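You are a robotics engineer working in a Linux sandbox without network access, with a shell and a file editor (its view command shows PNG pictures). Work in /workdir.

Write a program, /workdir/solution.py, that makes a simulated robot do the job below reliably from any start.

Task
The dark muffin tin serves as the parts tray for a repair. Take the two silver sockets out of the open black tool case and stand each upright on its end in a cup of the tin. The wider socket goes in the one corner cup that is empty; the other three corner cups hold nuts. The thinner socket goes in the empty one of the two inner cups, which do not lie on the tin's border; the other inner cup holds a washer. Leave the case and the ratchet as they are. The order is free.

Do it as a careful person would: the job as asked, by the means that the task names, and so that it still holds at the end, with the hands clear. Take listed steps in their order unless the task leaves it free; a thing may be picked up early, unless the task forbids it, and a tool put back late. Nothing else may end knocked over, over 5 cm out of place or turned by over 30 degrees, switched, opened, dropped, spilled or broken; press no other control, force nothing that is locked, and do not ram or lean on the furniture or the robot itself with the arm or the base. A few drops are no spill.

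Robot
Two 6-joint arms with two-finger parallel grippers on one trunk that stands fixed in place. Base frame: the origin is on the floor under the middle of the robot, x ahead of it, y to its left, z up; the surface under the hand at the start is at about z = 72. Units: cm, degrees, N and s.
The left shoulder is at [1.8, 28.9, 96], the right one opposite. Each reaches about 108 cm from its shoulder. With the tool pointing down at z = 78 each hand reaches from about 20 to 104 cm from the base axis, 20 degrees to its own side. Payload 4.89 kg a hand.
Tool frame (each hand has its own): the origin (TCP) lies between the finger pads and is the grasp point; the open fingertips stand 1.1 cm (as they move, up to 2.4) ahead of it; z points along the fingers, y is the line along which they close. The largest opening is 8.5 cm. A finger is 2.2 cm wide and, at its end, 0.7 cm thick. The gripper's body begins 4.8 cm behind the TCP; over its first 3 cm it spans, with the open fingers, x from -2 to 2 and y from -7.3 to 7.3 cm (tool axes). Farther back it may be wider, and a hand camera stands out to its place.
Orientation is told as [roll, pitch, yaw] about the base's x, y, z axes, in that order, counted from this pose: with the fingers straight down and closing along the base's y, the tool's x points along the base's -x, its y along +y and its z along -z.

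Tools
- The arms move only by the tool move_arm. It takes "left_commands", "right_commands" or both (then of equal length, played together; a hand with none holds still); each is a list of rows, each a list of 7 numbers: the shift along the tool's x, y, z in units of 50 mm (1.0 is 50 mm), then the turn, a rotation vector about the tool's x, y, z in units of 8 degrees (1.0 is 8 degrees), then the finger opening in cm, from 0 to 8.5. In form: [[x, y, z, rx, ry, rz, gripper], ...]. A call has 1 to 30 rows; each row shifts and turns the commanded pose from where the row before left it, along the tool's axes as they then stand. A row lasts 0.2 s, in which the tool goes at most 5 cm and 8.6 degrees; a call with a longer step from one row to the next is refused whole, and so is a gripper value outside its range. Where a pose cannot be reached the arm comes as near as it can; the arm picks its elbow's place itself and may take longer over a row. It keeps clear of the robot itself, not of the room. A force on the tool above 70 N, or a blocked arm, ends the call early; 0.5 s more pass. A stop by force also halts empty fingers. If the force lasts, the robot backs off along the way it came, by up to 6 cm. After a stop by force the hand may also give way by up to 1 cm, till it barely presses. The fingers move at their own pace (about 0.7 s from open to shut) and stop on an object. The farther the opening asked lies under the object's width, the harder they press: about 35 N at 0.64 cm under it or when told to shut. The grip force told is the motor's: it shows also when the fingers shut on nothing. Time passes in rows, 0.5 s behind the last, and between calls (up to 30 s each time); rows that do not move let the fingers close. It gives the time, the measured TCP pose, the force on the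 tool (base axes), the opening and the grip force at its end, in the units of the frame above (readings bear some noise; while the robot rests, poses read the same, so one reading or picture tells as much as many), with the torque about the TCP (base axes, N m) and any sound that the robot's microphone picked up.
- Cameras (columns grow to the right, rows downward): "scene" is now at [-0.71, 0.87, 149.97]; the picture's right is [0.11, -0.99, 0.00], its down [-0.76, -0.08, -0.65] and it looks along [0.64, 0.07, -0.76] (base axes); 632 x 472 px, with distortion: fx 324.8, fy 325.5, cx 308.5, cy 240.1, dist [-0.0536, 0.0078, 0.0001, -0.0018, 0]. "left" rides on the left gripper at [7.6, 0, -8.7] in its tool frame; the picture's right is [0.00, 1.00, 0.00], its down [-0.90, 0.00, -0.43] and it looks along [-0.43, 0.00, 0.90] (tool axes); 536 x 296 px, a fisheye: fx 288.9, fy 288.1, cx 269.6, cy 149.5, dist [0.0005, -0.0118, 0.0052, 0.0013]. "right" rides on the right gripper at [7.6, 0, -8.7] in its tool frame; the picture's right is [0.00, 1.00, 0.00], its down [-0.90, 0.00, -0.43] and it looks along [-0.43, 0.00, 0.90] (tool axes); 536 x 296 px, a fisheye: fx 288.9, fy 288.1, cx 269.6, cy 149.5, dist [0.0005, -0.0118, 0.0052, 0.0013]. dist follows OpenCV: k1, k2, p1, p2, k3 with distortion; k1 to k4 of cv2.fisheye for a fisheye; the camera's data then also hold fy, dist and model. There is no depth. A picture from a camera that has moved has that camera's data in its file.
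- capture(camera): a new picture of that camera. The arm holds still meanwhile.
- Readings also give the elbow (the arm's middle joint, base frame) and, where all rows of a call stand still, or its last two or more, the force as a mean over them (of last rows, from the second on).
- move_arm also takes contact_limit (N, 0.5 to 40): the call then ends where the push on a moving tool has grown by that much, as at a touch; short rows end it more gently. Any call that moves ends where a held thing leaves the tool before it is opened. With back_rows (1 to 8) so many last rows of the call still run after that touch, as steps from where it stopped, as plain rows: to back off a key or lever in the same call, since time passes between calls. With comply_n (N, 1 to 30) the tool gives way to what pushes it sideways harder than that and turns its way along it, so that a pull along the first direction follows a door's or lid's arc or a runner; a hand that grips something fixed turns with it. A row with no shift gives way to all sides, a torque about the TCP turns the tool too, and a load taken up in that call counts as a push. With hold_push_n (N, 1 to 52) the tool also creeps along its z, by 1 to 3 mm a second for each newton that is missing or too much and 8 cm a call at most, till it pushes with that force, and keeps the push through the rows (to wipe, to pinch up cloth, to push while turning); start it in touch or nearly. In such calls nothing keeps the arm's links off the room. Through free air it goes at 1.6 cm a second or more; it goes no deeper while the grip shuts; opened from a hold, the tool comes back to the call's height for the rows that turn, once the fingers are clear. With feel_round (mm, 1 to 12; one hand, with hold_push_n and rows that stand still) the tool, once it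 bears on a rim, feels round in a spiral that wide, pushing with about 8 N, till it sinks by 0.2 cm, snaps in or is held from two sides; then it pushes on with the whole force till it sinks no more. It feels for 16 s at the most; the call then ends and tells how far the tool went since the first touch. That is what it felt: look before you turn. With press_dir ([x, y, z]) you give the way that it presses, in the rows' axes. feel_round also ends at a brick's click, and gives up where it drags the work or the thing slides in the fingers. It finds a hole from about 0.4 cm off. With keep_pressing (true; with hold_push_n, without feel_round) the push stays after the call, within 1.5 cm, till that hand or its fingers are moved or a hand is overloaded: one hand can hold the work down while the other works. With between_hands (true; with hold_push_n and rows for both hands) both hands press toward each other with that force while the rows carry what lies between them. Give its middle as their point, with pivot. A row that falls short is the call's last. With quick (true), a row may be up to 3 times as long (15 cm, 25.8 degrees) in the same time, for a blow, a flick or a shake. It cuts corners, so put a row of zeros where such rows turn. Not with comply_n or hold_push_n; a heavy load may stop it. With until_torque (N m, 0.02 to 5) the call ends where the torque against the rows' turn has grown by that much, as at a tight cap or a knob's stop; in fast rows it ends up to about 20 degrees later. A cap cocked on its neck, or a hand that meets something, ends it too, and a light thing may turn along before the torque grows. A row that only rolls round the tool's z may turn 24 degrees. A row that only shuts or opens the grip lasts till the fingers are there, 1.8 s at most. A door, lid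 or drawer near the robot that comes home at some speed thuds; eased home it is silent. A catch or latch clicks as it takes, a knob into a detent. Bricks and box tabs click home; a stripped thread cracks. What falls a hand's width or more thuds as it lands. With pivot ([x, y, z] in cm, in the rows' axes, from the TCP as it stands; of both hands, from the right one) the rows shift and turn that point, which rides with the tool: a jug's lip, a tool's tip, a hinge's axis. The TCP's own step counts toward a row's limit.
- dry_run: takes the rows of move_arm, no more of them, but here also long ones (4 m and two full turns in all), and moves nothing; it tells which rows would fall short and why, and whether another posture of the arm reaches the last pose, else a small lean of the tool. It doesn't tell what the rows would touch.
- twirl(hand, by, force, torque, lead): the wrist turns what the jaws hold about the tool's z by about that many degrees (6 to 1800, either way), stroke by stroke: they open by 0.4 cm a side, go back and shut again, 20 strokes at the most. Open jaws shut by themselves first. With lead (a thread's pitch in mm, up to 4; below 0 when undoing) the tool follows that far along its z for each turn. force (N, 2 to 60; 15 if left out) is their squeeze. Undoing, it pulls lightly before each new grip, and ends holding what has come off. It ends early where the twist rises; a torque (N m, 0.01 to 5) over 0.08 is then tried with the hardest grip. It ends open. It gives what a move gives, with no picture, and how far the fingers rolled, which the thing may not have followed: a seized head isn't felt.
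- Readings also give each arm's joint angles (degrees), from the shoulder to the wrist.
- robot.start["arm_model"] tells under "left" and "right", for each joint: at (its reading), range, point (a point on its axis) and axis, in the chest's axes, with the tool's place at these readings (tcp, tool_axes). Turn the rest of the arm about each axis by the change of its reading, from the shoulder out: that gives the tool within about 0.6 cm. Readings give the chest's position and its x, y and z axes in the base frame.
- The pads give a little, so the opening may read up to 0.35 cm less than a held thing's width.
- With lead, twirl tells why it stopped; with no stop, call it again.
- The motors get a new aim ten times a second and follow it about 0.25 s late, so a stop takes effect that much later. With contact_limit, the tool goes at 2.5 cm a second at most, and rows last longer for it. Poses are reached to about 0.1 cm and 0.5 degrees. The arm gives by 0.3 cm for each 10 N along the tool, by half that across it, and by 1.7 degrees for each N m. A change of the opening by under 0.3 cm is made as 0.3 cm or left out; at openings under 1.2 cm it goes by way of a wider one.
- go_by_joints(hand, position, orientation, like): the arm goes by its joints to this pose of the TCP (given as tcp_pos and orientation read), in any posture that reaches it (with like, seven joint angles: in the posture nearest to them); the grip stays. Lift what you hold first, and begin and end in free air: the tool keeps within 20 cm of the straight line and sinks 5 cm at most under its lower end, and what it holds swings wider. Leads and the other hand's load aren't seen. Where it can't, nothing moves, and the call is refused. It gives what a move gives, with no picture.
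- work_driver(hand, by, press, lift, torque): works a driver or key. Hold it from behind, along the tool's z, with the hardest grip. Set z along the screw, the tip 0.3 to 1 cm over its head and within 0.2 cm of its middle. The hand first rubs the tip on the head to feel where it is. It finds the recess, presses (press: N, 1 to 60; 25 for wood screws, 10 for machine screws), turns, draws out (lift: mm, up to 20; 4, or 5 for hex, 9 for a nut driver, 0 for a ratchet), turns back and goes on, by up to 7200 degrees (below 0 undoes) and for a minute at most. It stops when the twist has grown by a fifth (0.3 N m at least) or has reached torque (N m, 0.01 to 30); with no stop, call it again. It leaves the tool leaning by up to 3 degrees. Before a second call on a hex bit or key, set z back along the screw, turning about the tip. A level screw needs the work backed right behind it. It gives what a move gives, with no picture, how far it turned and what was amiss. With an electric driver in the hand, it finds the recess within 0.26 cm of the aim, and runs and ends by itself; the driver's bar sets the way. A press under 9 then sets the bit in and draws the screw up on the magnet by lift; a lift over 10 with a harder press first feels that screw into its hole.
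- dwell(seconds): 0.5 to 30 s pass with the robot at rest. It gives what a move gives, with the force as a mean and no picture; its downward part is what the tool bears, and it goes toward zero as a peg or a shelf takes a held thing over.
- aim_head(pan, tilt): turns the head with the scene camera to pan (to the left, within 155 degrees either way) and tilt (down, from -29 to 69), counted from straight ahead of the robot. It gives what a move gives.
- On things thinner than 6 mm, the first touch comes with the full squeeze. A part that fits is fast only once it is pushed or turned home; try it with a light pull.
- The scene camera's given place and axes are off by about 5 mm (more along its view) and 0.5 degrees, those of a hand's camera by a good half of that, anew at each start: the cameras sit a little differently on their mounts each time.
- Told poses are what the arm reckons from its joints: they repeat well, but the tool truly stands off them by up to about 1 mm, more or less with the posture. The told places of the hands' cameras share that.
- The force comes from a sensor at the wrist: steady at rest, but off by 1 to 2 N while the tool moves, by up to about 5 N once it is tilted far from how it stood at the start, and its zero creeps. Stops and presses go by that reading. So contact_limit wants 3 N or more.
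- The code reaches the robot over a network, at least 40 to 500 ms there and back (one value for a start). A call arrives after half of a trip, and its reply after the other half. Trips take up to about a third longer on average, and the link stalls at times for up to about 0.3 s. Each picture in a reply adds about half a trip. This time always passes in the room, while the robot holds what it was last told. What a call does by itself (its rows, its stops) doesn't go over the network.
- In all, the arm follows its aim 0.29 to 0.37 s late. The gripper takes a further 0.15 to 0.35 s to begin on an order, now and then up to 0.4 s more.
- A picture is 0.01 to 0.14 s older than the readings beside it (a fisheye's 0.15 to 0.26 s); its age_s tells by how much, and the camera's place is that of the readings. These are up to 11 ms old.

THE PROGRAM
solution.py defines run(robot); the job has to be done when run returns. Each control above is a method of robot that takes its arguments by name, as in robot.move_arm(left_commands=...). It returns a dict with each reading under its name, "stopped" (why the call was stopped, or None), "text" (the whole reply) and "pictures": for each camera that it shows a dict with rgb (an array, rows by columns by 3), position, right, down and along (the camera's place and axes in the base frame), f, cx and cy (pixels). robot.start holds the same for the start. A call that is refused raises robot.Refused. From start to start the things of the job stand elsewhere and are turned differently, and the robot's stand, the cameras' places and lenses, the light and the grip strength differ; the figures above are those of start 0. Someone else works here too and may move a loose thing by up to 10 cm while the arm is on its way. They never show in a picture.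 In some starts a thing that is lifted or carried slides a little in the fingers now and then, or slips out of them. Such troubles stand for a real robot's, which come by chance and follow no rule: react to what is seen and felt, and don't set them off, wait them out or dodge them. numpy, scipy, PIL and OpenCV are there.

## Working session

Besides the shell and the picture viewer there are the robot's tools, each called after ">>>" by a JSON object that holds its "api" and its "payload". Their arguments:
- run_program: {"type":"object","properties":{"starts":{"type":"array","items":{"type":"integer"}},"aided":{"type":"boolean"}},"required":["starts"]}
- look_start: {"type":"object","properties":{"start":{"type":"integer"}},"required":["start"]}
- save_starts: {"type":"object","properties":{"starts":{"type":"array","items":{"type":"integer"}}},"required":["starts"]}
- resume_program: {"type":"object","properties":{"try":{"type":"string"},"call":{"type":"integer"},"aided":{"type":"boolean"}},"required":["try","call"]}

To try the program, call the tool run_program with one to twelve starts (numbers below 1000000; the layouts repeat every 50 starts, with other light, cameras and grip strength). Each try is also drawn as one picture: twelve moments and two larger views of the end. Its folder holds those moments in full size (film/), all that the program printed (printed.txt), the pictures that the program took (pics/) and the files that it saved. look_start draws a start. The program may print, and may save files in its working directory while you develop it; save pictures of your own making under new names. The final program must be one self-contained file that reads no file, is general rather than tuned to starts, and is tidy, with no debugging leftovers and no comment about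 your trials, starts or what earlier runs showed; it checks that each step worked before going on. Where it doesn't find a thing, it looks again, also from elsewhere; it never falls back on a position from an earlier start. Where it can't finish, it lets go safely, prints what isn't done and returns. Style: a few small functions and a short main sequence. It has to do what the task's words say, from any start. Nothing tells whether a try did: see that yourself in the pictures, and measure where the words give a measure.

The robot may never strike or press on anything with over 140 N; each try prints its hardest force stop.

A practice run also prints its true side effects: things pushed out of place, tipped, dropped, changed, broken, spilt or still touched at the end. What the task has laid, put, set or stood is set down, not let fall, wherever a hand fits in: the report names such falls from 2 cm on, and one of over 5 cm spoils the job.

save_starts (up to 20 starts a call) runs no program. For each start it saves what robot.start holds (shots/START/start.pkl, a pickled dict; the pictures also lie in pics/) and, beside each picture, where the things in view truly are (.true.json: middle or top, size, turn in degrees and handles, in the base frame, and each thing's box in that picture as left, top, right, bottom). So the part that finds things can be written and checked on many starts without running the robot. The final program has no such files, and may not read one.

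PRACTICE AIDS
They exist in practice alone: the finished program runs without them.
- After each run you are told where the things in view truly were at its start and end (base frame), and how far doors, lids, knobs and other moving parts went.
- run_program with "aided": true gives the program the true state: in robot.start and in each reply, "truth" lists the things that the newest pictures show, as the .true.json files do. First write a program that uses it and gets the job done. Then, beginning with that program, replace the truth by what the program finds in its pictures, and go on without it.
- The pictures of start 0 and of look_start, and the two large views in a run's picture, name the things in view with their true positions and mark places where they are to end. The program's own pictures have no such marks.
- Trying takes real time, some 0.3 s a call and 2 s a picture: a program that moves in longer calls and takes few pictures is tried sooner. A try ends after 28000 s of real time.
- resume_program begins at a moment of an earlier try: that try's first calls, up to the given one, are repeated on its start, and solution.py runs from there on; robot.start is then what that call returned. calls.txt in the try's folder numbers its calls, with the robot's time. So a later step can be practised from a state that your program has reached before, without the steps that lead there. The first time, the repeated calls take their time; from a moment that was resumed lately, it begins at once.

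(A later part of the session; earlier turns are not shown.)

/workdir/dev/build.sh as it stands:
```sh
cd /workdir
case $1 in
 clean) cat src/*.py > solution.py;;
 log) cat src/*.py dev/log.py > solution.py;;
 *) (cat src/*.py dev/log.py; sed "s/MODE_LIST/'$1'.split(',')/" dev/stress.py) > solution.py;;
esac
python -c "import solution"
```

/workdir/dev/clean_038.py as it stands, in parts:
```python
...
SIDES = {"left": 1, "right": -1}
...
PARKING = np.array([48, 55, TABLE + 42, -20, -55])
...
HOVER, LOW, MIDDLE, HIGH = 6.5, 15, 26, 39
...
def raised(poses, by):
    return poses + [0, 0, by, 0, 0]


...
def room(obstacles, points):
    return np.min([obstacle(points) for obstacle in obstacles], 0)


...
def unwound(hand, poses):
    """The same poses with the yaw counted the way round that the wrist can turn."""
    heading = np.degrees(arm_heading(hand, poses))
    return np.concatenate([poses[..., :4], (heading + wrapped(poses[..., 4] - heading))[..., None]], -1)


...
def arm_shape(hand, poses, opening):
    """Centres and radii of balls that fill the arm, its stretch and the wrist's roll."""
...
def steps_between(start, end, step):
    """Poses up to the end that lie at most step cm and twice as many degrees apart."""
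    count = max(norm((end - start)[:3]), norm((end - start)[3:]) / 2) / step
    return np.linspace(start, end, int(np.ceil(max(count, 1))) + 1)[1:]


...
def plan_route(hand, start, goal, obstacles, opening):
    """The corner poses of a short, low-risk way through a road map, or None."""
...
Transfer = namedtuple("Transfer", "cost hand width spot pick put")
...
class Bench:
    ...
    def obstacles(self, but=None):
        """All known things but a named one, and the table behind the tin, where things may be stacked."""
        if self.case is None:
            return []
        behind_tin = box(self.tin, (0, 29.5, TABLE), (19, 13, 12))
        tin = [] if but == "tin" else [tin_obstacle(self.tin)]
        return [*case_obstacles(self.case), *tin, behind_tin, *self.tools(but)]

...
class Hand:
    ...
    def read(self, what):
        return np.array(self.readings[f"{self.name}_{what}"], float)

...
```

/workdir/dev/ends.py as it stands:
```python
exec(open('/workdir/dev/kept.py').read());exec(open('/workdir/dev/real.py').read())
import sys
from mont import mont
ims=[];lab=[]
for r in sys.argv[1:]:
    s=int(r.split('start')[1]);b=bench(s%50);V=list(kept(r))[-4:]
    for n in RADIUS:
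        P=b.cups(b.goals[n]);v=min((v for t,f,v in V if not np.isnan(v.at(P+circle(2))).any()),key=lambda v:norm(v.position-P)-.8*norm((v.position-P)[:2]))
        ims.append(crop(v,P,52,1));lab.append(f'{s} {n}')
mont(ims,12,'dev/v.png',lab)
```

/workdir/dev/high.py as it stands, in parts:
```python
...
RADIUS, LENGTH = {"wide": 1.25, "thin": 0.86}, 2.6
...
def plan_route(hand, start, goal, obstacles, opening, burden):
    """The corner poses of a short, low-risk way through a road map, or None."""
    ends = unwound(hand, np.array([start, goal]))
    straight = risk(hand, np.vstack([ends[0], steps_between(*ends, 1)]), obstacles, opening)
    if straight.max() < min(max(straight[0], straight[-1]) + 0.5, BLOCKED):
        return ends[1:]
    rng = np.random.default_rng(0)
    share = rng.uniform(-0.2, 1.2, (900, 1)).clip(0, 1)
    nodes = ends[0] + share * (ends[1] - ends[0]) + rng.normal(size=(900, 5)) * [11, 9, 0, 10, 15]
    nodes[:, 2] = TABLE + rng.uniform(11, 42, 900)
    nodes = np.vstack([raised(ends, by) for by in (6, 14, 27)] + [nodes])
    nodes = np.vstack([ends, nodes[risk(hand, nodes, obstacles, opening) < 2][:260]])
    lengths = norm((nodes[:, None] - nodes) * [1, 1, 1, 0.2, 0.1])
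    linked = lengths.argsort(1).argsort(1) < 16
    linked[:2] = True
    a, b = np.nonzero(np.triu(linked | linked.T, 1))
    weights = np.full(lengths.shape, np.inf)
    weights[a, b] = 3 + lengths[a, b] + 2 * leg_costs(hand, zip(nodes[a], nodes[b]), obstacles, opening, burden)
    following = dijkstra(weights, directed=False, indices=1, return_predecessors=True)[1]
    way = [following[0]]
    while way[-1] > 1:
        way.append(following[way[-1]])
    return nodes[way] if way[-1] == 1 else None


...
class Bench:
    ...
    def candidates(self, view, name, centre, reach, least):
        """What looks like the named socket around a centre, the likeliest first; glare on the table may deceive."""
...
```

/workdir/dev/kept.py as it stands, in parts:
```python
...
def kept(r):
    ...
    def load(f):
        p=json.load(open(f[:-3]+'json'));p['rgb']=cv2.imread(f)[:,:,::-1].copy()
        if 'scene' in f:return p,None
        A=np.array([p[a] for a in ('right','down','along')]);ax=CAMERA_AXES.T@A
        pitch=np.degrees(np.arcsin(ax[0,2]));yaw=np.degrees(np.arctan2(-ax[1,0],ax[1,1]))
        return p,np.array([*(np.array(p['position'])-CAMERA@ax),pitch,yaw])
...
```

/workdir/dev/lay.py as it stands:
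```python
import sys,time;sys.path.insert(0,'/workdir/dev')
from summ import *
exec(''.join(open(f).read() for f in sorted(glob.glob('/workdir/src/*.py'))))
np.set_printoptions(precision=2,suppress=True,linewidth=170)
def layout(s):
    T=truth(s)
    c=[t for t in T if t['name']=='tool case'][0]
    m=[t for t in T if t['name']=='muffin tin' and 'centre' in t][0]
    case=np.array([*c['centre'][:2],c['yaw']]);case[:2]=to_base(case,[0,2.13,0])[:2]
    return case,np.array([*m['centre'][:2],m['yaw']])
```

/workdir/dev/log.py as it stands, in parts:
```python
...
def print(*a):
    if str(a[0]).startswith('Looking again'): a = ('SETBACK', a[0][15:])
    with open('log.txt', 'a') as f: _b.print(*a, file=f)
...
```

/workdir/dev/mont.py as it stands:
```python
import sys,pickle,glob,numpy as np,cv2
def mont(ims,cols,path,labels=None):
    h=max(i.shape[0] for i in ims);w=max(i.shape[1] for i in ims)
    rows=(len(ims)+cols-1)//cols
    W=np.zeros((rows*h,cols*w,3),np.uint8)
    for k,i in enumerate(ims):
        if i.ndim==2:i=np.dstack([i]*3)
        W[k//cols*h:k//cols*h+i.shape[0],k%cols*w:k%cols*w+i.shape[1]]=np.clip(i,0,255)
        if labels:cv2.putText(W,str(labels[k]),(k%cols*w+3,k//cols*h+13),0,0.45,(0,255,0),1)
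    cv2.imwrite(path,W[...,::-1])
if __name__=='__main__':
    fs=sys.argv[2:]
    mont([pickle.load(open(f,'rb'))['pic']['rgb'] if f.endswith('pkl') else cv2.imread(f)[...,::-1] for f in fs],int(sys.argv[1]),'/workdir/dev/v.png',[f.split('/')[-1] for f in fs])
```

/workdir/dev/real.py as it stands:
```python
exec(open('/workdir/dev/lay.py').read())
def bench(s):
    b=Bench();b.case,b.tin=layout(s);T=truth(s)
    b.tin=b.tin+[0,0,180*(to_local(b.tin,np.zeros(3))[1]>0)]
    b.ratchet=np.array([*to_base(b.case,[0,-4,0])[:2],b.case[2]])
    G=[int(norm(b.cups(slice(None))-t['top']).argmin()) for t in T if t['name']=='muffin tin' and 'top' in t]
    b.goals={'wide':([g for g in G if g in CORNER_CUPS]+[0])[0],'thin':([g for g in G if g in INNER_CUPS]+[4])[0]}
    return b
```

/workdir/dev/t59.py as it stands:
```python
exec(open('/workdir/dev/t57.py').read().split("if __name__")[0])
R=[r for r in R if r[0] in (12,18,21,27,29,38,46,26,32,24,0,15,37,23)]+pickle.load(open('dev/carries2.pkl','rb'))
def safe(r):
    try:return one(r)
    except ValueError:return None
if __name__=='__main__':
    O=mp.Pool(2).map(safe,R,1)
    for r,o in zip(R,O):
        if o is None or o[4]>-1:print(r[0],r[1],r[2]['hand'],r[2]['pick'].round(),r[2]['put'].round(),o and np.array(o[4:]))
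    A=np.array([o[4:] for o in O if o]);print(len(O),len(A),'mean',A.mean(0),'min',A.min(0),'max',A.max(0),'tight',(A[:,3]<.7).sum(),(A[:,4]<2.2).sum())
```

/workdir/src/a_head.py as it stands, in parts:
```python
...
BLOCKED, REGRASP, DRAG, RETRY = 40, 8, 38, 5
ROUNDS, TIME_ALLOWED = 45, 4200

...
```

```bash
cd /workdir && f=$(grep -l "def plan_route" src/*.py); cp $f /tmp/keep_geom.py
sed -i 's/\[11, 9, 0, 10, 15\]/[11, 9, 0, 18, 15]/' $f; echo A; python dev/t59.py
cp /tmp/keep_geom.py $f; sed -i 's/\[:260\]/[:450 if burden else 260]/' $f; echo B; python dev/t59.py
sed -i 's/\[11, 9, 0, 10, 15\]/[11, 9, 0, 18, 15]/' $f; echo AB; python dev/t59.py; cp /tmp/keep_geom.py $f
```

```text
A
27 thin left [87. 16. 76. 35. 65.] [  74.  -20.   75.   35. -145.] [  0.22  39.89 149.     1.6    3.37   0.47]
18 thin left [ 91.  13.  76.  45. 135.] [  74.  -21.   75.   45. -145.] [  3.45  33.85 195.     1.49   4.21   0.6 ]
18 thin left [ 92.  11.  76.  45. 135.] [  74.  -21.   75.   45. -145.] [  3.2   36.47 210.     1.71   5.08   0.66]
15 thin left [84. 12. 76. 45. 65.] [  79.  -25.   75.   45. -170.] [ 18.43  40.84 172.     1.5    3.23   0.37]
147 147 mean [-5.41 26.14 73.86  2.32  4.52  0.43] min [-13.54   8.58   5.     0.61   1.83   0.  ] max [ 18.43  40.84 210.     4.45   6.8    1.04] tight 2 2
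B
18 thin left [ 91.  13.  76.  45. 135.] [  74.  -21.   75.   45. -145.] None
18 thin left [ 92.  11.  76.  45. 135.] [  74.  -21.   75.   45. -145.] [ 15.16  36.48 200.     1.71   5.09   0.47]
15 thin left [84. 12. 76. 45. 65.] [  79.  -25.   75.   45. -170.] [ 11.45  35.08 170.     0.94   3.1    0.3 ]
147 146 mean [-5.39 25.79 73.36  2.3   4.45  0.6 ] min [-13.25   8.58   5.     0.56   1.17   0.  ] max [ 15.16  39.79 200.     4.45   6.8    1.63] tight 3 3
AB
27 thin left [87. 16. 76. 35. 65.] [  74.  -20.   75.   35. -145.] [  0.22  39.89 149.     1.6    3.37   0.42]
18 thin left [ 91.  13.  76.  45. 135.] [  74.  -21.   75.   45. -145.] [  3.45  33.85 195.     1.49   4.21   0.57]
18 thin left [ 92.  11.  76.  45. 135.] [  74.  -21.   75.   45. -145.] [  3.2   36.47 210.     1.71   5.08   0.64]
15 thin left [84. 12. 76. 45. 65.] [  79.  -25.   75.   45. -170.] [ 18.43  40.84 172.     1.5    3.23   0.34]
147 147 mean [-5.35 25.87 74.47  2.31  4.55  0.67] min [-13.25   8.58   5.     0.61   1.83   0.  ] max [ 18.43  40.84 210.     4.45   6.8    1.58] tight 2 2
```

```bash
cd /workdir && f=$(grep -l "def plan_route" src/*.py)
sed -i 's/900/3000/' $f; echo C; python dev/t59.py
sed -i 's/\[11, 9, 0, 10, 15\]/[11, 9, 0, 18, 15]/' $f; echo AC; python dev/t59.py
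sed -i 's/\[:260\]/[:500 if burden else 260]/' $f; echo ABC; python dev/t59.py; diff $f /tmp/keep_geom.py
```

```text
C
18 thin left [ 91.  13.  76.  45. 135.] [  74.  -21.   75.   45. -145.] [  9.43  37.33 158.     0.04   4.88   0.72]
18 thin left [ 92.  11.  76.  45. 135.] [  74.  -21.   75.   45. -145.] [  9.17  37.33 177.     0.59   4.98   0.6 ]
15 thin left [84. 12. 76. 45. 65.] [  79.  -25.   75.   45. -170.] [ 14.43  35.83 168.     1.74   5.19   0.71]
147 147 mean [-5.48 25.91 73.61  2.41  4.69  0.45] min [-13.29   8.58   5.     0.04   2.77   0.  ] max [ 14.43  40.16 189.     4.45   6.8    1.18] tight 4 0
AC
147 147 mean [-5.79 25.7  75.29  2.38  4.66  0.55] min [-13.29   8.58   5.     0.63   3.03   0.  ] max [ -3.62  40.14 205.     4.45   6.8    1.39] tight 1 0
ABC
147 147 mean [-5.73 25.96 74.67  2.33  4.67  0.97] min [-13.25   8.58   5.     0.63   3.14   0.  ] max [ -4.    40.07 203.     4.45   6.8    2.81] tight 2 0
210,212c210,212
<     share = rng.uniform(-0.2, 1.2, (3000, 1)).clip(0, 1)
<     nodes = ends[0] + share * (ends[1] - ends[0]) + rng.normal(size=(3000, 5)) * [11, 9, 0, 18, 15]
<     nodes[:, 2] = TABLE + rng.uniform(11, 42, 3000)
---
>     share = rng.uniform(-0.2, 1.2, (900, 1)).clip(0, 1)
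>     nodes = ends[0] + share * (ends[1] - ends[0]) + rng.normal(size=(900, 5)) * [11, 9, 0, 10, 15]
>     nodes[:, 2] = TABLE + rng.uniform(11, 42, 900)
214c214
<     nodes = np.vstack([ends, nodes[risk(hand, nodes, obstacles, opening) < 2][:500 if burden else 260]])
---
>     nodes = np.vstack([ends, nodes[risk(hand, nodes, obstacles, opening) < 2][:260]])
```

```bash
cd /workdir && f=$(grep -l "def plan_route" src/*.py); sed -i 's/\[:500 if burden else 260\]/[:260]/; s/    nodes\[:, 2\] = TABLE + rng.uniform(11, 42, 3000)/    nodes[:, 2], nodes[:, 3] = TABLE + rng.uniform(11, 42, 3000), nodes[:, 3].clip(-45, 55)/' $f; diff $f /tmp/keep_geom.py; python dev/t59.py
for r in runs/03[1678]_*; do echo $(tail -1 $r/calls.txt | cut -d' ' -f2) $r; done | sort -n | tail -8
cat > dev/t60.py <<'E'
exec(open('/workdir/dev/real.py').read())
import multiprocessing as mp,pickle
R=(pickle.load(open('dev/carries.pkl','rb'))+pickle.load(open('dev/carries2.pkl','rb')))[::2]
import importlib.util
sp=importlib.util.spec_from_file_location('o','/workdir/dev/clean_038.py');old=importlib.util.module_from_spec(sp);sp.loader.exec_module(old)
def one(r):
    s,n,T,S=r;T=Transfer(**T);b=bench(s);out=[]
    for p in (T.pick,T.put):
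        a=unwound(T.hand,raised(p,HOVER));g=PARKING*[1,SIDES[T.hand],1,1,SIDES[T.hand]];row=[]
        for way in (old.plan_route(T.hand,a,g,b.obstacles(),3.9),plan_route(T.hand,a,g,b.obstacles(),3.9,None)):
            if way is None:row+=[np.nan]*3;continue
            C=np.vstack([a,way]);P=np.vstack([steps_between(p,q,1) for p,q in zip(C,C[1:])]);c,rad,st,_=arm_shape(T.hand,P,3.9)
            row+=[len(P),(room(b.obstacles(),c)-rad).min(),st.max()]
        out.append(row)
    return out
if __name__=='__main__':
    A=np.array(sum(mp.Pool(2).map(one,R,1),[]));print(len(A),np.isnan(A).sum(0),np.nanmean(A,0),np.nanmin(A,0),np.nanmax(A,0))
E
python dev/t60.py
```

```text
210,212c210,212
<     share = rng.uniform(-0.2, 1.2, (3000, 1)).clip(0, 1)
<     nodes = ends[0] + share * (ends[1] - ends[0]) + rng.normal(size=(3000, 5)) * [11, 9, 0, 18, 15]
<     nodes[:, 2], nodes[:, 3] = TABLE + rng.uniform(11, 42, 3000), nodes[:, 3].clip(-45, 55)
---
>     share = rng.uniform(-0.2, 1.2, (900, 1)).clip(0, 1)
>     nodes = ends[0] + share * (ends[1] - ends[0]) + rng.normal(size=(900, 5)) * [11, 9, 0, 10, 15]
>     nodes[:, 2] = TABLE + rng.uniform(11, 42, 900)
147 147 mean [-5.82 25.77 75.02  2.36  4.66  0.53] min [-13.29   8.58   5.     0.63   3.03   0.  ] max [ -3.62  40.14 204.     4.45   6.8    1.52] tight 1 0
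713.3 runs/031_start49
741.6 runs/031_start43
750.5 runs/031_start45
765.9 runs/038_start229
1414.8 runs/036_start208
1754.8 runs/038_start230
2559.7 runs/037_start212
4285.8 runs/038_start226
234 [0 0 0 0 0 0] [74.64  3.71 68.41 74.21  3.72 68.44] [47.    0.52 51.19 46.    0.65 51.19] [112.     6.18  80.9  110.     6.18  80.9 ]
```

```bash
cd /workdir && sed -i 's/ROUNDS, TIME_ALLOWED = 45, 4200/ROUNDS, TIME_ALLOWED = 45, 3000/' src/a_head.py && sh dev/build.sh clean && cp solution.py dev/clean_040.py && awk 'length>120' solution.py; diff solution.py dev/clean_038.py | grep '^<'
```

```text
< from scipy.spatial import ConvexHull
< ROUNDS, TIME_ALLOWED = 45, 3000
< def leg_costs(hand, legs, obstacles, opening, burden):
<     """The summed risk, to the arm and to its load, along each straight leg; infinite where it is blocked."""
<     if burden:
<         costs += burden(np.vstack(samples), obstacles)
< def plan_route(hand, start, goal, obstacles, opening, burden):
<     share = rng.uniform(-0.2, 1.2, (3000, 1)).clip(0, 1)
<     nodes = ends[0] + share * (ends[1] - ends[0]) + rng.normal(size=(3000, 5)) * [11, 9, 0, 18, 15]
<     nodes[:, 2], nodes[:, 3] = TABLE + rng.uniform(11, 42, 3000), nodes[:, 3].clip(-45, 55)
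<     weights[a, b] = 3 + lengths[a, b] + 2 * leg_costs(hand, zip(nodes[a], nodes[b]), obstacles, opening, burden)
<     def burden(self, poses, obstacles):
<         """A cost where a held socket is near things, or not over the stretch of table that bears the case and tin."""
<         rims = np.vstack([to_base(self.case, outline(CASE_HALF - 4, 0)), to_base(self.tin, outline(TIN_HALF - 4, 0))])
<         held = poses[:, :3] + 2.2 * tool_axes(poses)[:, 2]
<         beyond = (at_height(held, 1) @ ConvexHull(rims[:, :2]).equations.T).max(1)
<         return 2 * np.maximum(beyond, 0) + 12 * np.exp(4 - 2 * room(obstacles, held))
< 
<     def travel(self, goal, obstacles, step=3.5, burden=None):
<         way = plan_route(self.name, self.pose, goal, obstacles, max(self.opening, 3.5), burden)
<         hand.travel(raised(put, HOVER), bench.obstacles(name), 2, bench.burden)
<                 hand.travel(raised(pick, HOVER), bench.obstacles(name), 2, bench.burden)
```

>>> {"api": "run_program", "payload": {"starts": [238,246,262,268,274,276], "aided": false}}

```text
start 238: the program ran to its end; ended at 3076 s after 1071 calls; force stops 0; side effects: socket on the floor; picture: runs/040_start238/film.png
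truly, at the start (base frame, cm): socket middle [71.4, 16.2, 74.1], turned -171.0 degrees; muffin tin top [76.7, -7.0, 72.4], turned -90.0 degrees; socket middle [90.1, 19.0, 74.1], turned -171.0 degrees; muffin tin top [85.0, -15.0, 72.4], turned -90.0 degrees; tool case middle [83.1, 26.2, 74.2], turned -171.0 degrees; ratchet middle [82.8, 28.0, 74.4], turned -171.0 degrees; nut middle [76.7, -31.0, 72.8], turned -90.0 degrees; washer middle [85.0, -23.0, 72.5], turned -90.0 degrees; muffin tin middle [85.0, -19.0, 73.6], turned -90.0 degrees; nut middle [93.3, -31.0, 72.8], turned -90.0 degrees; tool case lid middle [85.7, 8.9, 88.3], turned to 100.0 degrees (shut 0.0, open 100.0); nut middle [93.3, -7.0, 72.8], turned -90.0 degrees
truly, at the end (base frame, cm): socket middle [77.2, -10.6, 73.7], turned -153.0 degrees; muffin tin top [76.7, -10.2, 72.4], turned -90.0 degrees; muffin tin top [85.1, -18.3, 72.4], turned -90.0 degrees; tool case middle [83.1, 26.2, 74.2], turned -171.0 degrees; ratchet middle [82.8, 28.0, 74.4], turned -171.0 degrees
truly, parts that move: tool case lid turns from 0 (shut) to 100 (open) degrees: 100 at the start, 100 to 100 on the way, 100 at the end; test page button slides from 0 (shut) to 2 (open) mm: -0 at the start, -0 to -0 on the way, -0 at the end; paper tray slides from 0 (shut) to 225 (open) mm: 0 at the start, 0 to 0 on the way, 0 at the end; copy button slides from 0 (shut) to 2 (open) mm: -0 at the start, -0 to -0 on the way, -0 at the end; scanner lid turns from 0 (shut) to 80 (open) degrees: -0 at the start, -0 to -0 on the way, -0 at the end
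Looking again: the left hand did not arrive (stopped in row 11 (left hand): the held thing left the tool; the commanded pose is now the measured one).
Looking again: the thin socket has slipped.
Looking again: the left hand did not arrive (stopped in row 11 (left hand): the held thing left the tool; the commanded pose is now the measured one).
Looking again: the right hand did not arrive (stopped in row 4 (right hand): the held thing left the tool; the commanded pose is now the measured one).
Looking again: the tin had to be drawn aside.
Looking again: the thin socket is not seen to stand in its cup.
Looking again: the wide socket has slipped.
Looking again: the thin socket is not seen to stand in its cup.
Looking again: the right hand did not arrive (stopped in row 10 (right hand): the held thing left the tool; the commanded pose is now the measured one).
Looking again: the thin socket is not seen to stand in its cup.
Looking again: the wide socket has slipped.
Looking again: the thin socket is not seen to stand in its cup.
Looking again: the thin socket is not seen to stand in its cup.
Looking again: the thin socket is not seen to stand in its cup.
Looking again: the thin socket is not seen to stand in its cup.
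Looking again: the thin socket is not seen to stand in its cup.
Looking again: the thin socket is not seen to stand in its cup.
Looking again: the thin socket is not seen to stand in its cup.
Looking again: the thin socket is not seen to stand in its cup.
Looking again: the thin socket is not seen to stand in its cup.
The wide socket stands in its cup.
Not done: the thin socket does not stand in its cup.

start 246: the program ran to its end; ended at 248 s after 89 calls; force stops 0; side effects: none; picture: runs/040_start246/film.png
truly, at the start (base frame, cm): socket middle [70.2, -4.0, 74.1], turned 173.0 degrees; muffin tin top [66.7, -22.0, 72.4], turned -90.0 degrees; socket middle [89.1, -6.4, 74.1], turned 173.0 degrees; muffin tin top [75.0, -30.0, 72.4], turned -90.0 degrees; tool case middle [84.3, 2.4, 74.2], turned 173.0 degrees; ratchet middle [84.5, 4.3, 74.4], turned 173.0 degrees; nut middle [66.7, -46.0, 72.8], turned -90.0 degrees; washer middle [75.0, -38.0, 72.5], turned -90.0 degrees; muffin tin middle [75.0, -34.0, 73.6], turned -90.0 degrees; nut middle [83.3, -46.0, 72.8], turned -90.0 degrees; tool case lid middle [82.0, -14.9, 88.3], turned to 100.0 degrees (shut 0.0, open 100.0); nut middle [83.3, -22.0, 72.8], turned -90.0 degrees; poker set box middle [105.0, -35.5, 81.6], turned -88.0 degrees
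truly, at the end (base frame, cm): socket middle [66.5, -22.2, 73.7], turned -37.0 degrees; muffin tin top [66.5, -22.2, 72.4], turned -90.0 degrees; socket middle [74.8, -30.2, 73.7], turned 80.0 degrees; muffin tin top [74.9, -30.2, 72.4], turned -90.0 degrees; tool case middle [84.3, 2.4, 74.2], turned 173.0 degrees; ratchet middle [84.5, 4.3, 74.4], turned 173.0 degrees
truly, parts that move: tool case lid turns from 0 (shut) to 100 (open) degrees: 100 at the start, 100 to 100 on the way, 100 at the end; test page button slides from 0 (shut) to 2 (open) mm: -0 at the start, -0 to -0 on the way, -0 at the end
The wide socket stands in its cup.
The thin socket stands in its cup.

start 262: the program ran to its end; ended at 1061 s after 337 calls; force stops 0; side effects: none; picture: runs/040_start262/film.png
truly, at the start (base frame, cm): socket middle [64.3, 12.1, 74.1], turned 179.0 degrees; muffin tin top [61.7, -12.0, 72.4], turned -90.0 degrees; socket middle [83.3, 11.7, 74.1], turned 179.0 degrees; muffin tin top [70.0, -20.0, 72.4], turned -90.0 degrees; tool case middle [77.6, 19.9, 74.2], turned 179.0 degrees; ratchet middle [77.6, 21.8, 74.4], turned 179.0 degrees; nut middle [61.7, -36.0, 72.8], turned -90.0 degrees; muffin tin middle [70.0, -24.0, 73.6], turned -90.0 degrees; washer middle [70.0, -28.0, 72.5], turned -90.0 degrees; tool case lid middle [77.1, 2.5, 88.3], turned to 100.0 degrees (shut 0.0, open 100.0); nut middle [78.3, -36.0, 72.8], turned -90.0 degrees; poker set box middle [100.0, -25.5, 81.6], turned -88.0 degrees
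truly, at the end (base frame, cm): socket middle [61.5, -12.1, 73.7], turned 162.0 degrees; muffin tin top [61.6, -12.1, 72.4], turned -90.0 degrees; socket middle [70.2, -20.0, 73.7], turned -130.0 degrees; muffin tin top [70.0, -20.1, 72.4], turned -90.0 degrees; tool case middle [77.6, 19.9, 74.2], turned 179.0 degrees; ratchet middle [77.6, 21.9, 74.4], turned 179.0 degrees
truly, parts that move: tool case lid turns from 0 (shut) to 100 (open) degrees: 100 at the start, 100 to 100 on the way, 100 at the end; test page button slides from 0 (shut) to 2 (open) mm: -0 at the start, -0 to -0 on the way, -0 at the end; paper tray slides from 0 (shut) to 225 (open) mm: 0 at the start, 0 to 0 on the way, 0 at the end
Looking again: the wide socket is not in the fingers.
Looking again: the left hand did not arrive (stopped in row 4 (left hand): the held thing left the tool; the commanded pose is now the measured one).
Looking again: the left hand did not arrive (stopped in row 5 (left hand): the held thing left the tool; the commanded pose is now the measured one).
Looking again: the left hand did not arrive (stopped in row 13 (left hand): the held thing left the tool; the commanded pose is now the measured one).
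Looking again: the thin socket has slipped.
Looking again: the left hand did not arrive (stopped in row 6 (left hand): the held thing left the tool; the commanded pose is now the measured one).
The wide socket stands in its cup.
The thin socket stands in its cup.

start 268: the program ran to its end; ended at 217 s after 75 calls; force stops 0; side effects: none; picture: runs/040_start268/film.png
truly, at the start (base frame, cm): socket middle [66.0, 11.9, 74.1], turned 178.0 degrees; muffin tin top [66.7, -12.0, 72.4], turned -90.0 degrees; socket middle [84.9, 11.4, 74.1], turned 178.0 degrees; muffin tin top [75.0, -20.0, 72.4], turned -90.0 degrees; tool case middle [79.3, 19.7, 74.2], turned 178.0 degrees; ratchet middle [79.3, 21.6, 74.4], turned 178.0 degrees; nut middle [66.7, -36.0, 72.8], turned -90.0 degrees; muffin tin middle [75.0, -24.0, 73.6], turned -90.0 degrees; washer middle [75.0, -28.0, 72.5], turned -90.0 degrees; nut middle [83.3, -36.0, 72.8], turned -90.0 degrees; tool case lid middle [78.8, 2.3, 88.3], turned to 100.0 degrees (shut 0.0, open 100.0); charging cable middle [88.7, 48.7, 72.3]; printer cable middle [72.7, 59.3, 72.3]; test page button middle [97.8, 57.0, 86.5], slid to -0.0 (shut 0.0, open 0.2); poker set box middle [105.0, -25.5, 81.6], turned -88.0 degrees
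truly, at the end (base frame, cm): socket middle [66.5, -12.0, 73.7], turned -82.0 degrees; muffin tin top [66.6, -12.0, 72.4], turned -90.0 degrees; socket middle [75.0, -20.0, 73.7], turned -32.0 degrees; muffin tin top [74.9, -20.0, 72.4], turned -90.0 degrees; tool case middle [79.3, 19.7, 74.2], turned 178.0 degrees; ratchet middle [79.3, 21.6, 74.4], turned 178.0 degrees
truly, parts that move: tool case lid turns from 0 (shut) to 100 (open) degrees: 100 at the start, 100 to 100 on the way, 100 at the end; test page button slides from 0 (shut) to 2 (open) mm: -0 at the start, -0 to -0 on the way, -0 at the end
The wide socket stands in its cup.
The thin socket stands in its cup.

start 274: the program ran to its end; ended at 1993 s after 639 calls; force stops 0; side effects: none; picture: runs/040_start274/film.png
truly, at the start (base frame, cm): socket middle [61.8, 5.6, 74.1], turned -163.0 degrees; muffin tin top [87.4, -7.3, 72.4], turned -45.0 degrees; socket middle [80.0, 11.3, 74.1], turned -163.0 degrees; muffin tin top [99.0, -7.1, 72.4], turned -45.0 degrees; tool case middle [71.9, 17.3, 74.2], turned -163.0 degrees; ratchet middle [71.4, 19.1, 74.4], turned -163.0 degrees; tool case lid middle [77.1, 0.6, 88.3], turned to 100.0 degrees (shut 0.0, open 100.0); charging cable middle [60.1, 51.2, 72.3]; test page button middle [60.6, 63.5, 86.5], slid to -0.0 (shut 0.0, open 0.2)
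truly, at the end (base frame, cm): socket middle [87.3, -7.2, 73.7], turned 175.0 degrees; muffin tin top [87.3, -7.3, 72.4], turned -45.0 degrees; tool case middle [71.9, 17.3, 74.2], turned -163.0 degrees; ratchet middle [71.3, 19.1, 74.4], turned -163.0 degrees; test page button middle [60.6, 63.5, 86.5], slid to -0.0 (shut 0.0, open 0.2); copy button middle [49.3, 74.8, 86.5], slid to -0.0 (shut 0.0, open 0.2); printer power button middle [46.9, 77.3, 86.5], slid to -0.0 (shut 0.0, open 0.2); scanner lid middle [70.4, 77.4, 90.6], turned to -0.0 degrees (shut 0.0, open 80.0); phone charger middle [51.6, 61.5, 73.4], turned -25.0 degrees; printer cable middle [41.2, 47.4, 72.3]; charging cable middle [60.1, 51.2, 72.3]; printer middle [69.3, 76.4, 80.6], turned -45.0 degrees
truly, parts that move: tool case lid turns from 0 (shut) to 100 (open) degrees: 100 at the start, 100 to 100 on the way, 100 at the end; test page button slides from 0 (shut) to 2 (open) mm: -0 at the start, -0 to -0 on the way, -0 at the end; scanner lid turns from 0 (shut) to 80 (open) degrees: -0 at the start, -0 to -0 on the way, -0 at the end; copy button slides from 0 (shut) to 2 (open) mm: -0 at the start, -0 to -0 on the way, -0 at the end; printer power button slides from 0 (shut) to 2 (open) mm: -0 at the start, -0 to -0 on the way, -0 at the end
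Looking again: there is no place to look from.
Looking again: there is no place to look from.
Looking again: there is no place to look from.
Looking again: there is no place to look from.
Looking again: the wide socket has slipped.
Looking again: the thin socket is not in the fingers.
Looking again: the right hand did not arrive (stopped in row 12 (right hand): the held thing left the tool; the commanded pose is now the measured one).
Looking again: the right hand did not arrive (stopped in row 4 (right hand): the held thing left the tool; the commanded pose is now the measured one).
Looking again: the wide socket is not as it was seen before.
Looking again: the right hand did not arrive (stopped in row 8 (right hand): the held thing left the tool; the commanded pose is now the measured one).
Looking again: the wide socket has slipped.
Looking again: the wide socket has slipped.
Looking again: the wide socket has slipped.
Looking again: the wide socket has slipped.
Looking again: the right hand did not arrive (stopped in row 20 (right hand): the held thing left the tool; the commanded pose is now the measured one).
Looking again: the left hand did not arrive (stopped in row 13 (left hand): the held thing left the tool; the commanded pose is now the measured one).
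Looking again: the right hand did not arrive (stopped in row 21 (right hand): the held thing left the tool; the commanded pose is now the measured one).
Looking again: the wide socket has slipped.
The wide socket stands in its cup.
The thin socket stands in its cup.

start 276: the program ran to its end; ended at 283 s after 103 calls; force stops 0; side effects: none; picture: runs/040_start276/film.png
truly, at the start (base frame, cm): socket middle [63.2, 3.8, 74.1], turned 172.0 degrees; muffin tin top [66.7, -22.0, 72.4], turned -90.0 degrees; socket middle [82.0, 1.1, 74.1], turned 172.0 degrees; muffin tin top [75.0, -30.0, 72.4], turned -90.0 degrees; tool case middle [77.3, 10.0, 74.2], turned 172.0 degrees; ratchet middle [77.6, 11.8, 74.4], turned 172.0 degrees; nut middle [66.7, -46.0, 72.8], turned -90.0 degrees; muffin tin middle [75.0, -34.0, 73.6], turned -90.0 degrees; washer middle [75.0, -38.0, 72.5], turned -90.0 degrees; nut middle [83.3, -46.0, 72.8], turned -90.0 degrees; tool case lid middle [74.8, -7.3, 88.3], turned to 100.0 degrees (shut 0.0, open 100.0); poker set box middle [105.0, -35.5, 81.6], turned -88.0 degrees; photo frames box middle [105.0, -35.5, 77.1], turned -92.0 degrees
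truly, at the end (base frame, cm): socket middle [66.7, -22.0, 73.7], turned 163.0 degrees; muffin tin top [66.6, -22.0, 72.4], turned -90.0 degrees; socket middle [74.9, -30.0, 73.7], turned 81.0 degrees; muffin tin top [75.0, -30.0, 72.4], turned -90.0 degrees; tool case middle [77.3, 10.0, 74.2], turned 172.0 degrees; ratchet middle [77.6, 11.8, 74.4], turned 172.0 degrees
truly, parts that move: tool case lid turns from 0 (shut) to 100 (open) degrees: 100 at the start, 100 to 100 on the way, 100 at the end; test page button slides from 0 (shut) to 2 (open) mm: -0 at the start, -0 to -0 on the way, -0 at the end
The wide socket stands in its cup.
The thin socket stands in its cup.
```

```bash
cd /workdir; python dev/ends.py $(ls -d runs/040_start* | grep -v 238); cp dev/v.png dev/v1.png; cat > dev/t55.py <<'E'
exec(open('/workdir/dev/kept.py').read());exec(open('/workdir/dev/real.py').read())
from mont import mont
np.set_printoptions(precision=1,suppress=True)
b=bench(38);ims=[];lab=[]
for t,f,v in kept('runs/040_start238'):
    if t>520:break
    if t>70:
        s=''
        if v.position[2]<103:
            c=v.position+v.axes[2]*(74-v.position[2])/v.axes[2][2]
            for n in RADIUS:
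                for k in b.candidates(v,n,c,12,.5)[:1]:s+=f' {n} {k.posture} {k.centre}'
        print(t,f,v.position,s)
print()
for t,f,v in kept('runs/040_start274'):
    if t>200:break
    print(t,f,v.position,end='; ')
E
timeout 200 python dev/t55.py
```

```text
70.1 038_left [69.5 20.7 96.6]  wide upright [71.5 16.1 74.1]
78.5 041_left [76.1 22.7 95.6]  wide upright [71.3 16.2 74.1]
101.1 052_left [ 74.7  15.5 123.2] 
109.4 055_left [ 77.2  24.1 119.2] 
118.8 059_right [ 67.2 -20.  117.8] 
129.0 063_left [87.9 17.6 96.4]  wide inverted [77.  13.4 74.1] thin upright [90.2 19.1 74.1]
132.0 066_left [73.2 17.7 96.7]  wide lying [77.  13.3 74. ] thin lying [77.1 13.4 73.7]
137.3 068_left [88.7 22.8 94.4]  thin upright [90.2 19.1 74.1]
158.3 079_left [ 76.7  12.3 121.1] 
160.5 081_left [ 68.5  16.4 120.6] 
170.4 085_right [ 75.3  -9.9 120.6] 
181.1 089_left [79.9 14.  96.4]  wide inverted [77.  13.3 74.1] thin upright [90.3 19.  74.1]
183.8 091_left [92.3 23.2 96.9]  thin upright [90.1 19.  74.1]
193.9 094_left [75.4 23.1 97.2] 
202.1 096_left [79.9 13.7 98.1]  wide inverted [77.  13.3 74.1] thin upright [90.2 19.  74.1]
236.9 109_left [76.9 21.6 94. ]  wide lying [75.5 18.9 74. ] thin lying [75.6 18.9 73.7]
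239.9 112_left [61.  19.6 97. ]  wide lying [75.7 18.9 74. ] thin lying [76.2 18.9 73.7]
247.6 114_left [71.  23.4 96.6]  wide lying [75.6 18.8 74. ] thin lying [75.7 18.6 73.7]
268.8 124_left [ 76.9  18.4 120.5] 
270.6 126_left [ 76.8  20.9 122.9] 
279.1 129_right [ 67.9 -18.2 118.1] 
289.0 133_left [87.  20.  96.3]  thin upright [90.2 19.  74.1]
291.5 135_left [75.2 22.5 96.9]  wide lying [70.8 19.1 74. ] thin lying [70.6 19.1 73.7]
298.6 137_left [83.6 23.9 96.7]  thin upright [90.2 18.8 74.1]
325.2 150_left [67.4 29.4 93.2]  wide lying [70.7 19.5 74. ] thin upright [69.  25.8 74.1]
338.8 154_right [66.1 23.6 94.5]  wide lying [70.6 19.5 74. ] thin upright [68.9 25.9 74.1]
366.4 164_left [ 74.5  20.4 119.8] 
370.0 166_left [ 73.2  14.  120.1] 
380.4 170_right [ 73.9 -13.9 122.5] 
391.0 173_left [72.6 21.5 96.9]  wide lying [70.8 19.4 74. ] thin lying [70.7 19.3 73.7]
393.6 175_left [65.  27.2 96.8]  wide lying [70.7 19.7 74. ] thin lying [70.8 19.5 73.7]
398.0 177_left [ 78.2  22.2 107. ] 
400.9 180_left [ 71.4  20.3 110.8] 
411.0 183_right [ 85.3  -5.9 106.8] 
415.4 185_right [ 84.3 -27.6 106.4] 
427.3 189_left [ 88.4  26.2 104.4] 
430.0 191_left [ 82.   29.1 108.9] 
433.1 193_left [ 68.9  26.1 108.1] 
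438.1 195_left [ 59.5   6.6 111.8] 
447.2 199_right [ 67.9 -23.3 108.8] 
454.6 201_right [ 92.2 -29.2 110.4] 
467.7 204_left [95.3 22.7 97.5] 
471.0 207_left [ 89.3  41.1 100.1] 
473.9 209_left [93.4 43.  99.7] 
477.3 211_left [88.3 21.1 99.2] 
480.4 213_left [84.3 35.6 99.2] 
484.2 215_left [76.1 19.3 98.6]  wide lying [70.8 19.3 74. ] thin lying [70.7 19.2 73.7]
487.7 217_left [69.5 37.3 99.2] 
492.4 219_left [ 67.2  24.8 100.4]  wide lying [70.8 19.4 74. ] thin lying [70.7 19.4 73.7]
495.9 222_left [ 72.2  33.4 100.4] 

17.4 010_left [ 77.3  23.8 120.3]; 25.5 014_right [ 68.7 -23.9 118.1]; 35.4 018_left [ 78.8  17.9 120.4]; 38.2 021_left [ 66.7  10.5 118.4]; 48.5 025_right [ 81.5 -29.2 114.7]; 53.8 028_right [84.3 -8.  94.9]; 65.4 033_left [ 97.3   9.8 100.1]; 77.5 038_right [ 97.4 -24.5  95.2]; 89.2 043_left [ 77.   16.4 121.2]; 91.9 045_left [ 63.7  14.  126.7]; 104.4 050_right [ 79.7 -21.  124.7]; 108.4 052_right [82.4 -8.  95.1]; 110.7 055_right [93.2 -1.3 96. ]; 114.1 057_right [ 97.1 -29.5  97.1]; 126.2 061_left [ 79.5   6.2 118.2]; 128.9 064_left [ 63.5   9.9 125.4]; 140.8 068_right [ 87.6 -12.  121. ]; 144.4 070_right [ 85.6 -10.3  96.3]; 156.2 074_left [97.  11.4 99.9]; 168.3 078_right [ 97.  -27.4  96.7]; 178.9 082_left [ 66.1  11.6 120.6]; 189.5 086_right [ 68.9  11.  118. ]; 193.5 089_right [ 77.  -24.5 125.9]; 197.6 091_right [84.2 -8.  96.9]; 199.8 093_right [91.  -2.8 97. ]; 
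```

View /workdir/dev/v1.png

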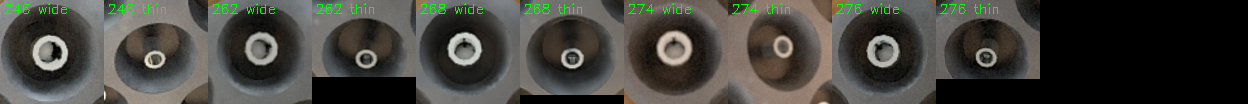

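>>> {"api": "run_program", "payload": {"starts": [236,237,239,240], "aided": false}}

```text
start 236: the program ran to its end; ended at 259 s after 76 calls; force stops 0; side effects: none; picture: runs/041_start236/film.png
truly, at the start (base frame, cm): socket middle [87.5, 19.4, 74.1], turned 0.0 degrees; muffin tin top [71.7, -12.0, 72.4], turned -90.0 degrees; socket middle [68.5, 19.5, 74.1], turned 0.0 degrees; muffin tin top [80.0, -20.0, 72.4], turned -90.0 degrees; tool case middle [74.4, 11.4, 74.2], turned 0.0 degrees; ratchet middle [74.4, 9.5, 74.4], turned 0.0 degrees; tool case lid middle [74.5, 28.8, 88.3], turned to 100.0 degrees (shut 0.0, open 100.0); nut middle [71.7, -36.0, 72.8], turned -90.0 degrees; muffin tin middle [80.0, -24.0, 73.6], turned -90.0 degrees; washer middle [80.0, -28.0, 72.5], turned -90.0 degrees; nut middle [88.3, -36.0, 72.8], turned -90.0 degrees; nut middle [88.3, -12.0, 72.8], turned -90.0 degrees
truly, at the end (base frame, cm): socket middle [71.6, -12.0, 73.7], turned 16.0 degrees; muffin tin top [71.5, -12.0, 72.4], turned -90.0 degrees; socket middle [79.8, -19.9, 73.7], turned 5.0 degrees; muffin tin top [79.9, -19.9, 72.4], turned -90.0 degrees; tool case middle [74.4, 11.4, 74.2], turned 0.0 degrees; ratchet middle [74.4, 9.5, 74.4], turned 0.0 degrees
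truly, parts that move: tool case lid turns from 0 (shut) to 100 (open) degrees: 100 at the start, 100 to 100 on the way, 100 at the end; test page button slides from 0 (shut) to 2 (open) mm: -0 at the start, -0 to -0 on the way, -0 at the end
The wide socket stands in its cup.
The thin socket stands in its cup.

start 237: the program ran to its end; ended at 252 s after 80 calls; force stops 0; side effects: none; picture: runs/041_start237/film.png
truly, at the start (base frame, cm): socket middle [66.0, 29.5, 74.1], turned 103.0 degrees; muffin tin top [61.7, -12.0, 72.4], turned -90.0 degrees; socket middle [70.2, 11.0, 74.1], turned 103.0 degrees; muffin tin top [70.0, -20.0, 72.4], turned -90.0 degrees; tool case middle [76.8, 18.6, 74.2], turned 103.0 degrees; ratchet middle [78.6, 19.0, 74.4], turned 103.0 degrees; tool case lid middle [59.8, 14.7, 88.3], turned to 100.0 degrees (shut 0.0, open 100.0); muffin tin middle [70.0, -24.0, 73.6], turned -90.0 degrees; washer middle [70.0, -28.0, 72.5], turned -90.0 degrees; nut middle [61.7, -36.0, 72.8], turned -90.0 degrees; charging cable middle [83.7, 48.7, 72.3]; test page button middle [92.8, 57.0, 86.5], slid to -0.0 (shut 0.0, open 0.2); nut middle [78.3, -36.0, 72.8], turned -90.0 degrees; nut middle [78.3, -12.0, 72.8], turned -90.0 degrees; printer cable middle [67.7, 59.3, 72.3]; phone charger middle [85.0, 62.0, 73.4], turned -70.0 degrees
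truly, at the end (base frame, cm): socket middle [61.6, -12.2, 73.7], turned -36.0 degrees; muffin tin top [61.6, -12.1, 72.4], turned -90.0 degrees; socket middle [69.9, -20.1, 73.7], turned 102.0 degrees; muffin tin top [70.0, -20.1, 72.4], turned -90.0 degrees; tool case middle [76.8, 18.6, 74.2], turned 103.0 degrees; ratchet middle [78.6, 19.0, 74.4], turned 103.0 degrees
truly, parts that move: tool case lid turns from 0 (shut) to 100 (open) degrees: 100 at the start, 100 to 100 on the way, 100 at the end; test page button slides from 0 (shut) to 2 (open) mm: -0 at the start, -0 to -0 on the way, -0 at the end; paper tray slides from 0 (shut) to 225 (open) mm: 0 at the start, 0 to 0 on the way, 0 at the end
The wide socket stands in its cup.
The thin socket stands in its cup.

start 239: the program ran to its end; ended at 338 s after 115 calls; force stops 0; side effects: none; picture: runs/041_start239/film.png
truly, at the start (base frame, cm): socket middle [92.3, -6.8, 74.1], turned -81.0 degrees; muffin tin top [66.7, -22.0, 72.4], turned -90.0 degrees; socket middle [89.5, 12.0, 74.1], turned -81.0 degrees; muffin tin top [75.0, -30.0, 72.4], turned -90.0 degrees; tool case middle [82.3, 5.0, 74.2], turned -81.0 degrees; ratchet middle [80.4, 4.7, 74.4], turned -81.0 degrees; muffin tin middle [75.0, -34.0, 73.6], turned -90.0 degrees; nut middle [66.7, -46.0, 72.8], turned -90.0 degrees; washer middle [75.0, -38.0, 72.5], turned -90.0 degrees; nut middle [83.3, -22.0, 72.8], turned -90.0 degrees; tool case lid middle [99.6, 7.5, 88.3], turned to 100.0 degrees (shut 0.0, open 100.0)
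truly, at the end (base frame, cm): socket middle [66.5, -21.6, 73.7], turned 112.0 degrees; muffin tin top [66.5, -22.0, 72.4], turned -90.0 degrees; socket middle [74.7, -29.9, 73.7], turned -81.0 degrees; muffin tin top [74.9, -30.0, 72.4], turned -90.0 degrees; tool case middle [82.3, 5.0, 74.2], turned -81.0 degrees; ratchet middle [80.4, 4.7, 74.4], turned -81.0 degrees
truly, parts that move: tool case lid turns from 0 (shut) to 100 (open) degrees: 100 at the start, 100 to 100 on the way, 100 at the end; test page button slides from 0 (shut) to 2 (open) mm: -0 at the start, -0 to -0 on the way, -0 at the end; paper tray slides from 0 (shut) to 225 (open) mm: 0 at the start, 0 to 0 on the way, 0 at the end; scanner lid turns from 0 (shut) to 80 (open) degrees: -0 at the start, -0 to -0 on the way, -0 at the end
Looking again: the wide socket has slipped.
The wide socket stands in its cup.
The thin socket stands in its cup.

start 240: the program ran to its end; ended at 261 s after 92 calls; force stops 0; side effects: none; picture: runs/041_start240/film.png
truly, at the start (base frame, cm): socket middle [97.9, 7.4, 74.1], turned -54.0 degrees; muffin tin top [63.4, -2.6, 72.4], turned -135.0 degrees; socket middle [86.7, 22.7, 74.1], turned -53.0 degrees; muffin tin top [63.6, -14.1, 72.4], turned -135.0 degrees; tool case middle [83.6, 13.1, 74.2], turned -53.0 degrees; ratchet middle [82.1, 12.0, 74.4], turned -53.0 degrees; muffin tin middle [60.8, -17.0, 73.6], turned -135.0 degrees; washer middle [58.0, -19.8, 72.5], turned -135.0 degrees; nut middle [58.2, -31.3, 72.8], turned -135.0 degrees; nut middle [46.4, -19.6, 72.8], turned -135.0 degrees; nut middle [75.2, -14.4, 72.8], turned -135.0 degrees; poker set box middle [81.0, -39.2, 81.6], turned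 -133.0 degrees; tool case lid middle [97.7, 23.4, 88.3], turned to 100.0 degrees (shut 0.0, open 100.0); photo frames box middle [81.0, -39.2, 77.1], turned -137.0 degrees; shelf kit box middle [81.0, -39.2, 73.7], turned -134.0 degrees
truly, at the end (base frame, cm): socket middle [63.3, -2.6, 73.7], turned -35.0 degrees; muffin tin top [63.4, -2.6, 72.4], turned -135.0 degrees; socket middle [63.6, -14.2, 73.7], turned -52.0 degrees; muffin tin top [63.6, -14.1, 72.4], turned -135.0 degrees; tool case middle [83.6, 13.1, 74.2], turned -53.0 degrees; ratchet middle [82.1, 12.0, 74.4], turned -53.0 degrees; lease page middle [55.5, -60.5, 72.0], its own corners [[52.1, -43.2, 72.0], [37.9, -59.5, 72.0], [59.0, -77.8, 72.1], [73.1, -61.5, 72.1]], 100% lying open
truly, parts that move: tool case lid turns from 0 (shut) to 100 (open) degrees: 100 at the start, 100 to 100 on the way, 100 at the end; test page button slides from 0 (shut) to 2 (open) mm: -0 at the start, -0 to -0 on the way, -0 at the end
Looking again: the thin socket is not in the fingers.
The wide socket stands in its cup.
The thin socket stands in its cup.
```

```bash
cd /workdir && python dev/ends.py runs/041_start*; cmp solution.py runs/041_start240/solution.py && cmp solution.py runs/040_start238/solution.py && echo identical; grep -n -E "open\(|imread|imwrite|pickle|truth|sleep|print\(" solution.py; awk 'length>120' solution.py; wc -l solution.py
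```

```text
identical
1166:            print(f"Looking again: {setback}.")
1171:        print(f"The {name} socket stands in its cup." if scout.bench.is_home(name) else
1172 solution.py
```

View /workdir/dev/v.png

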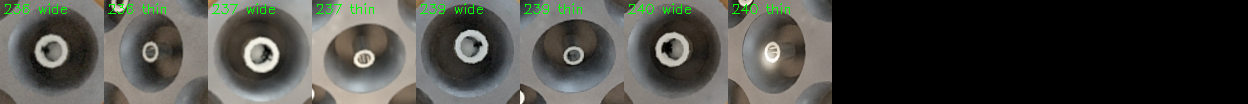

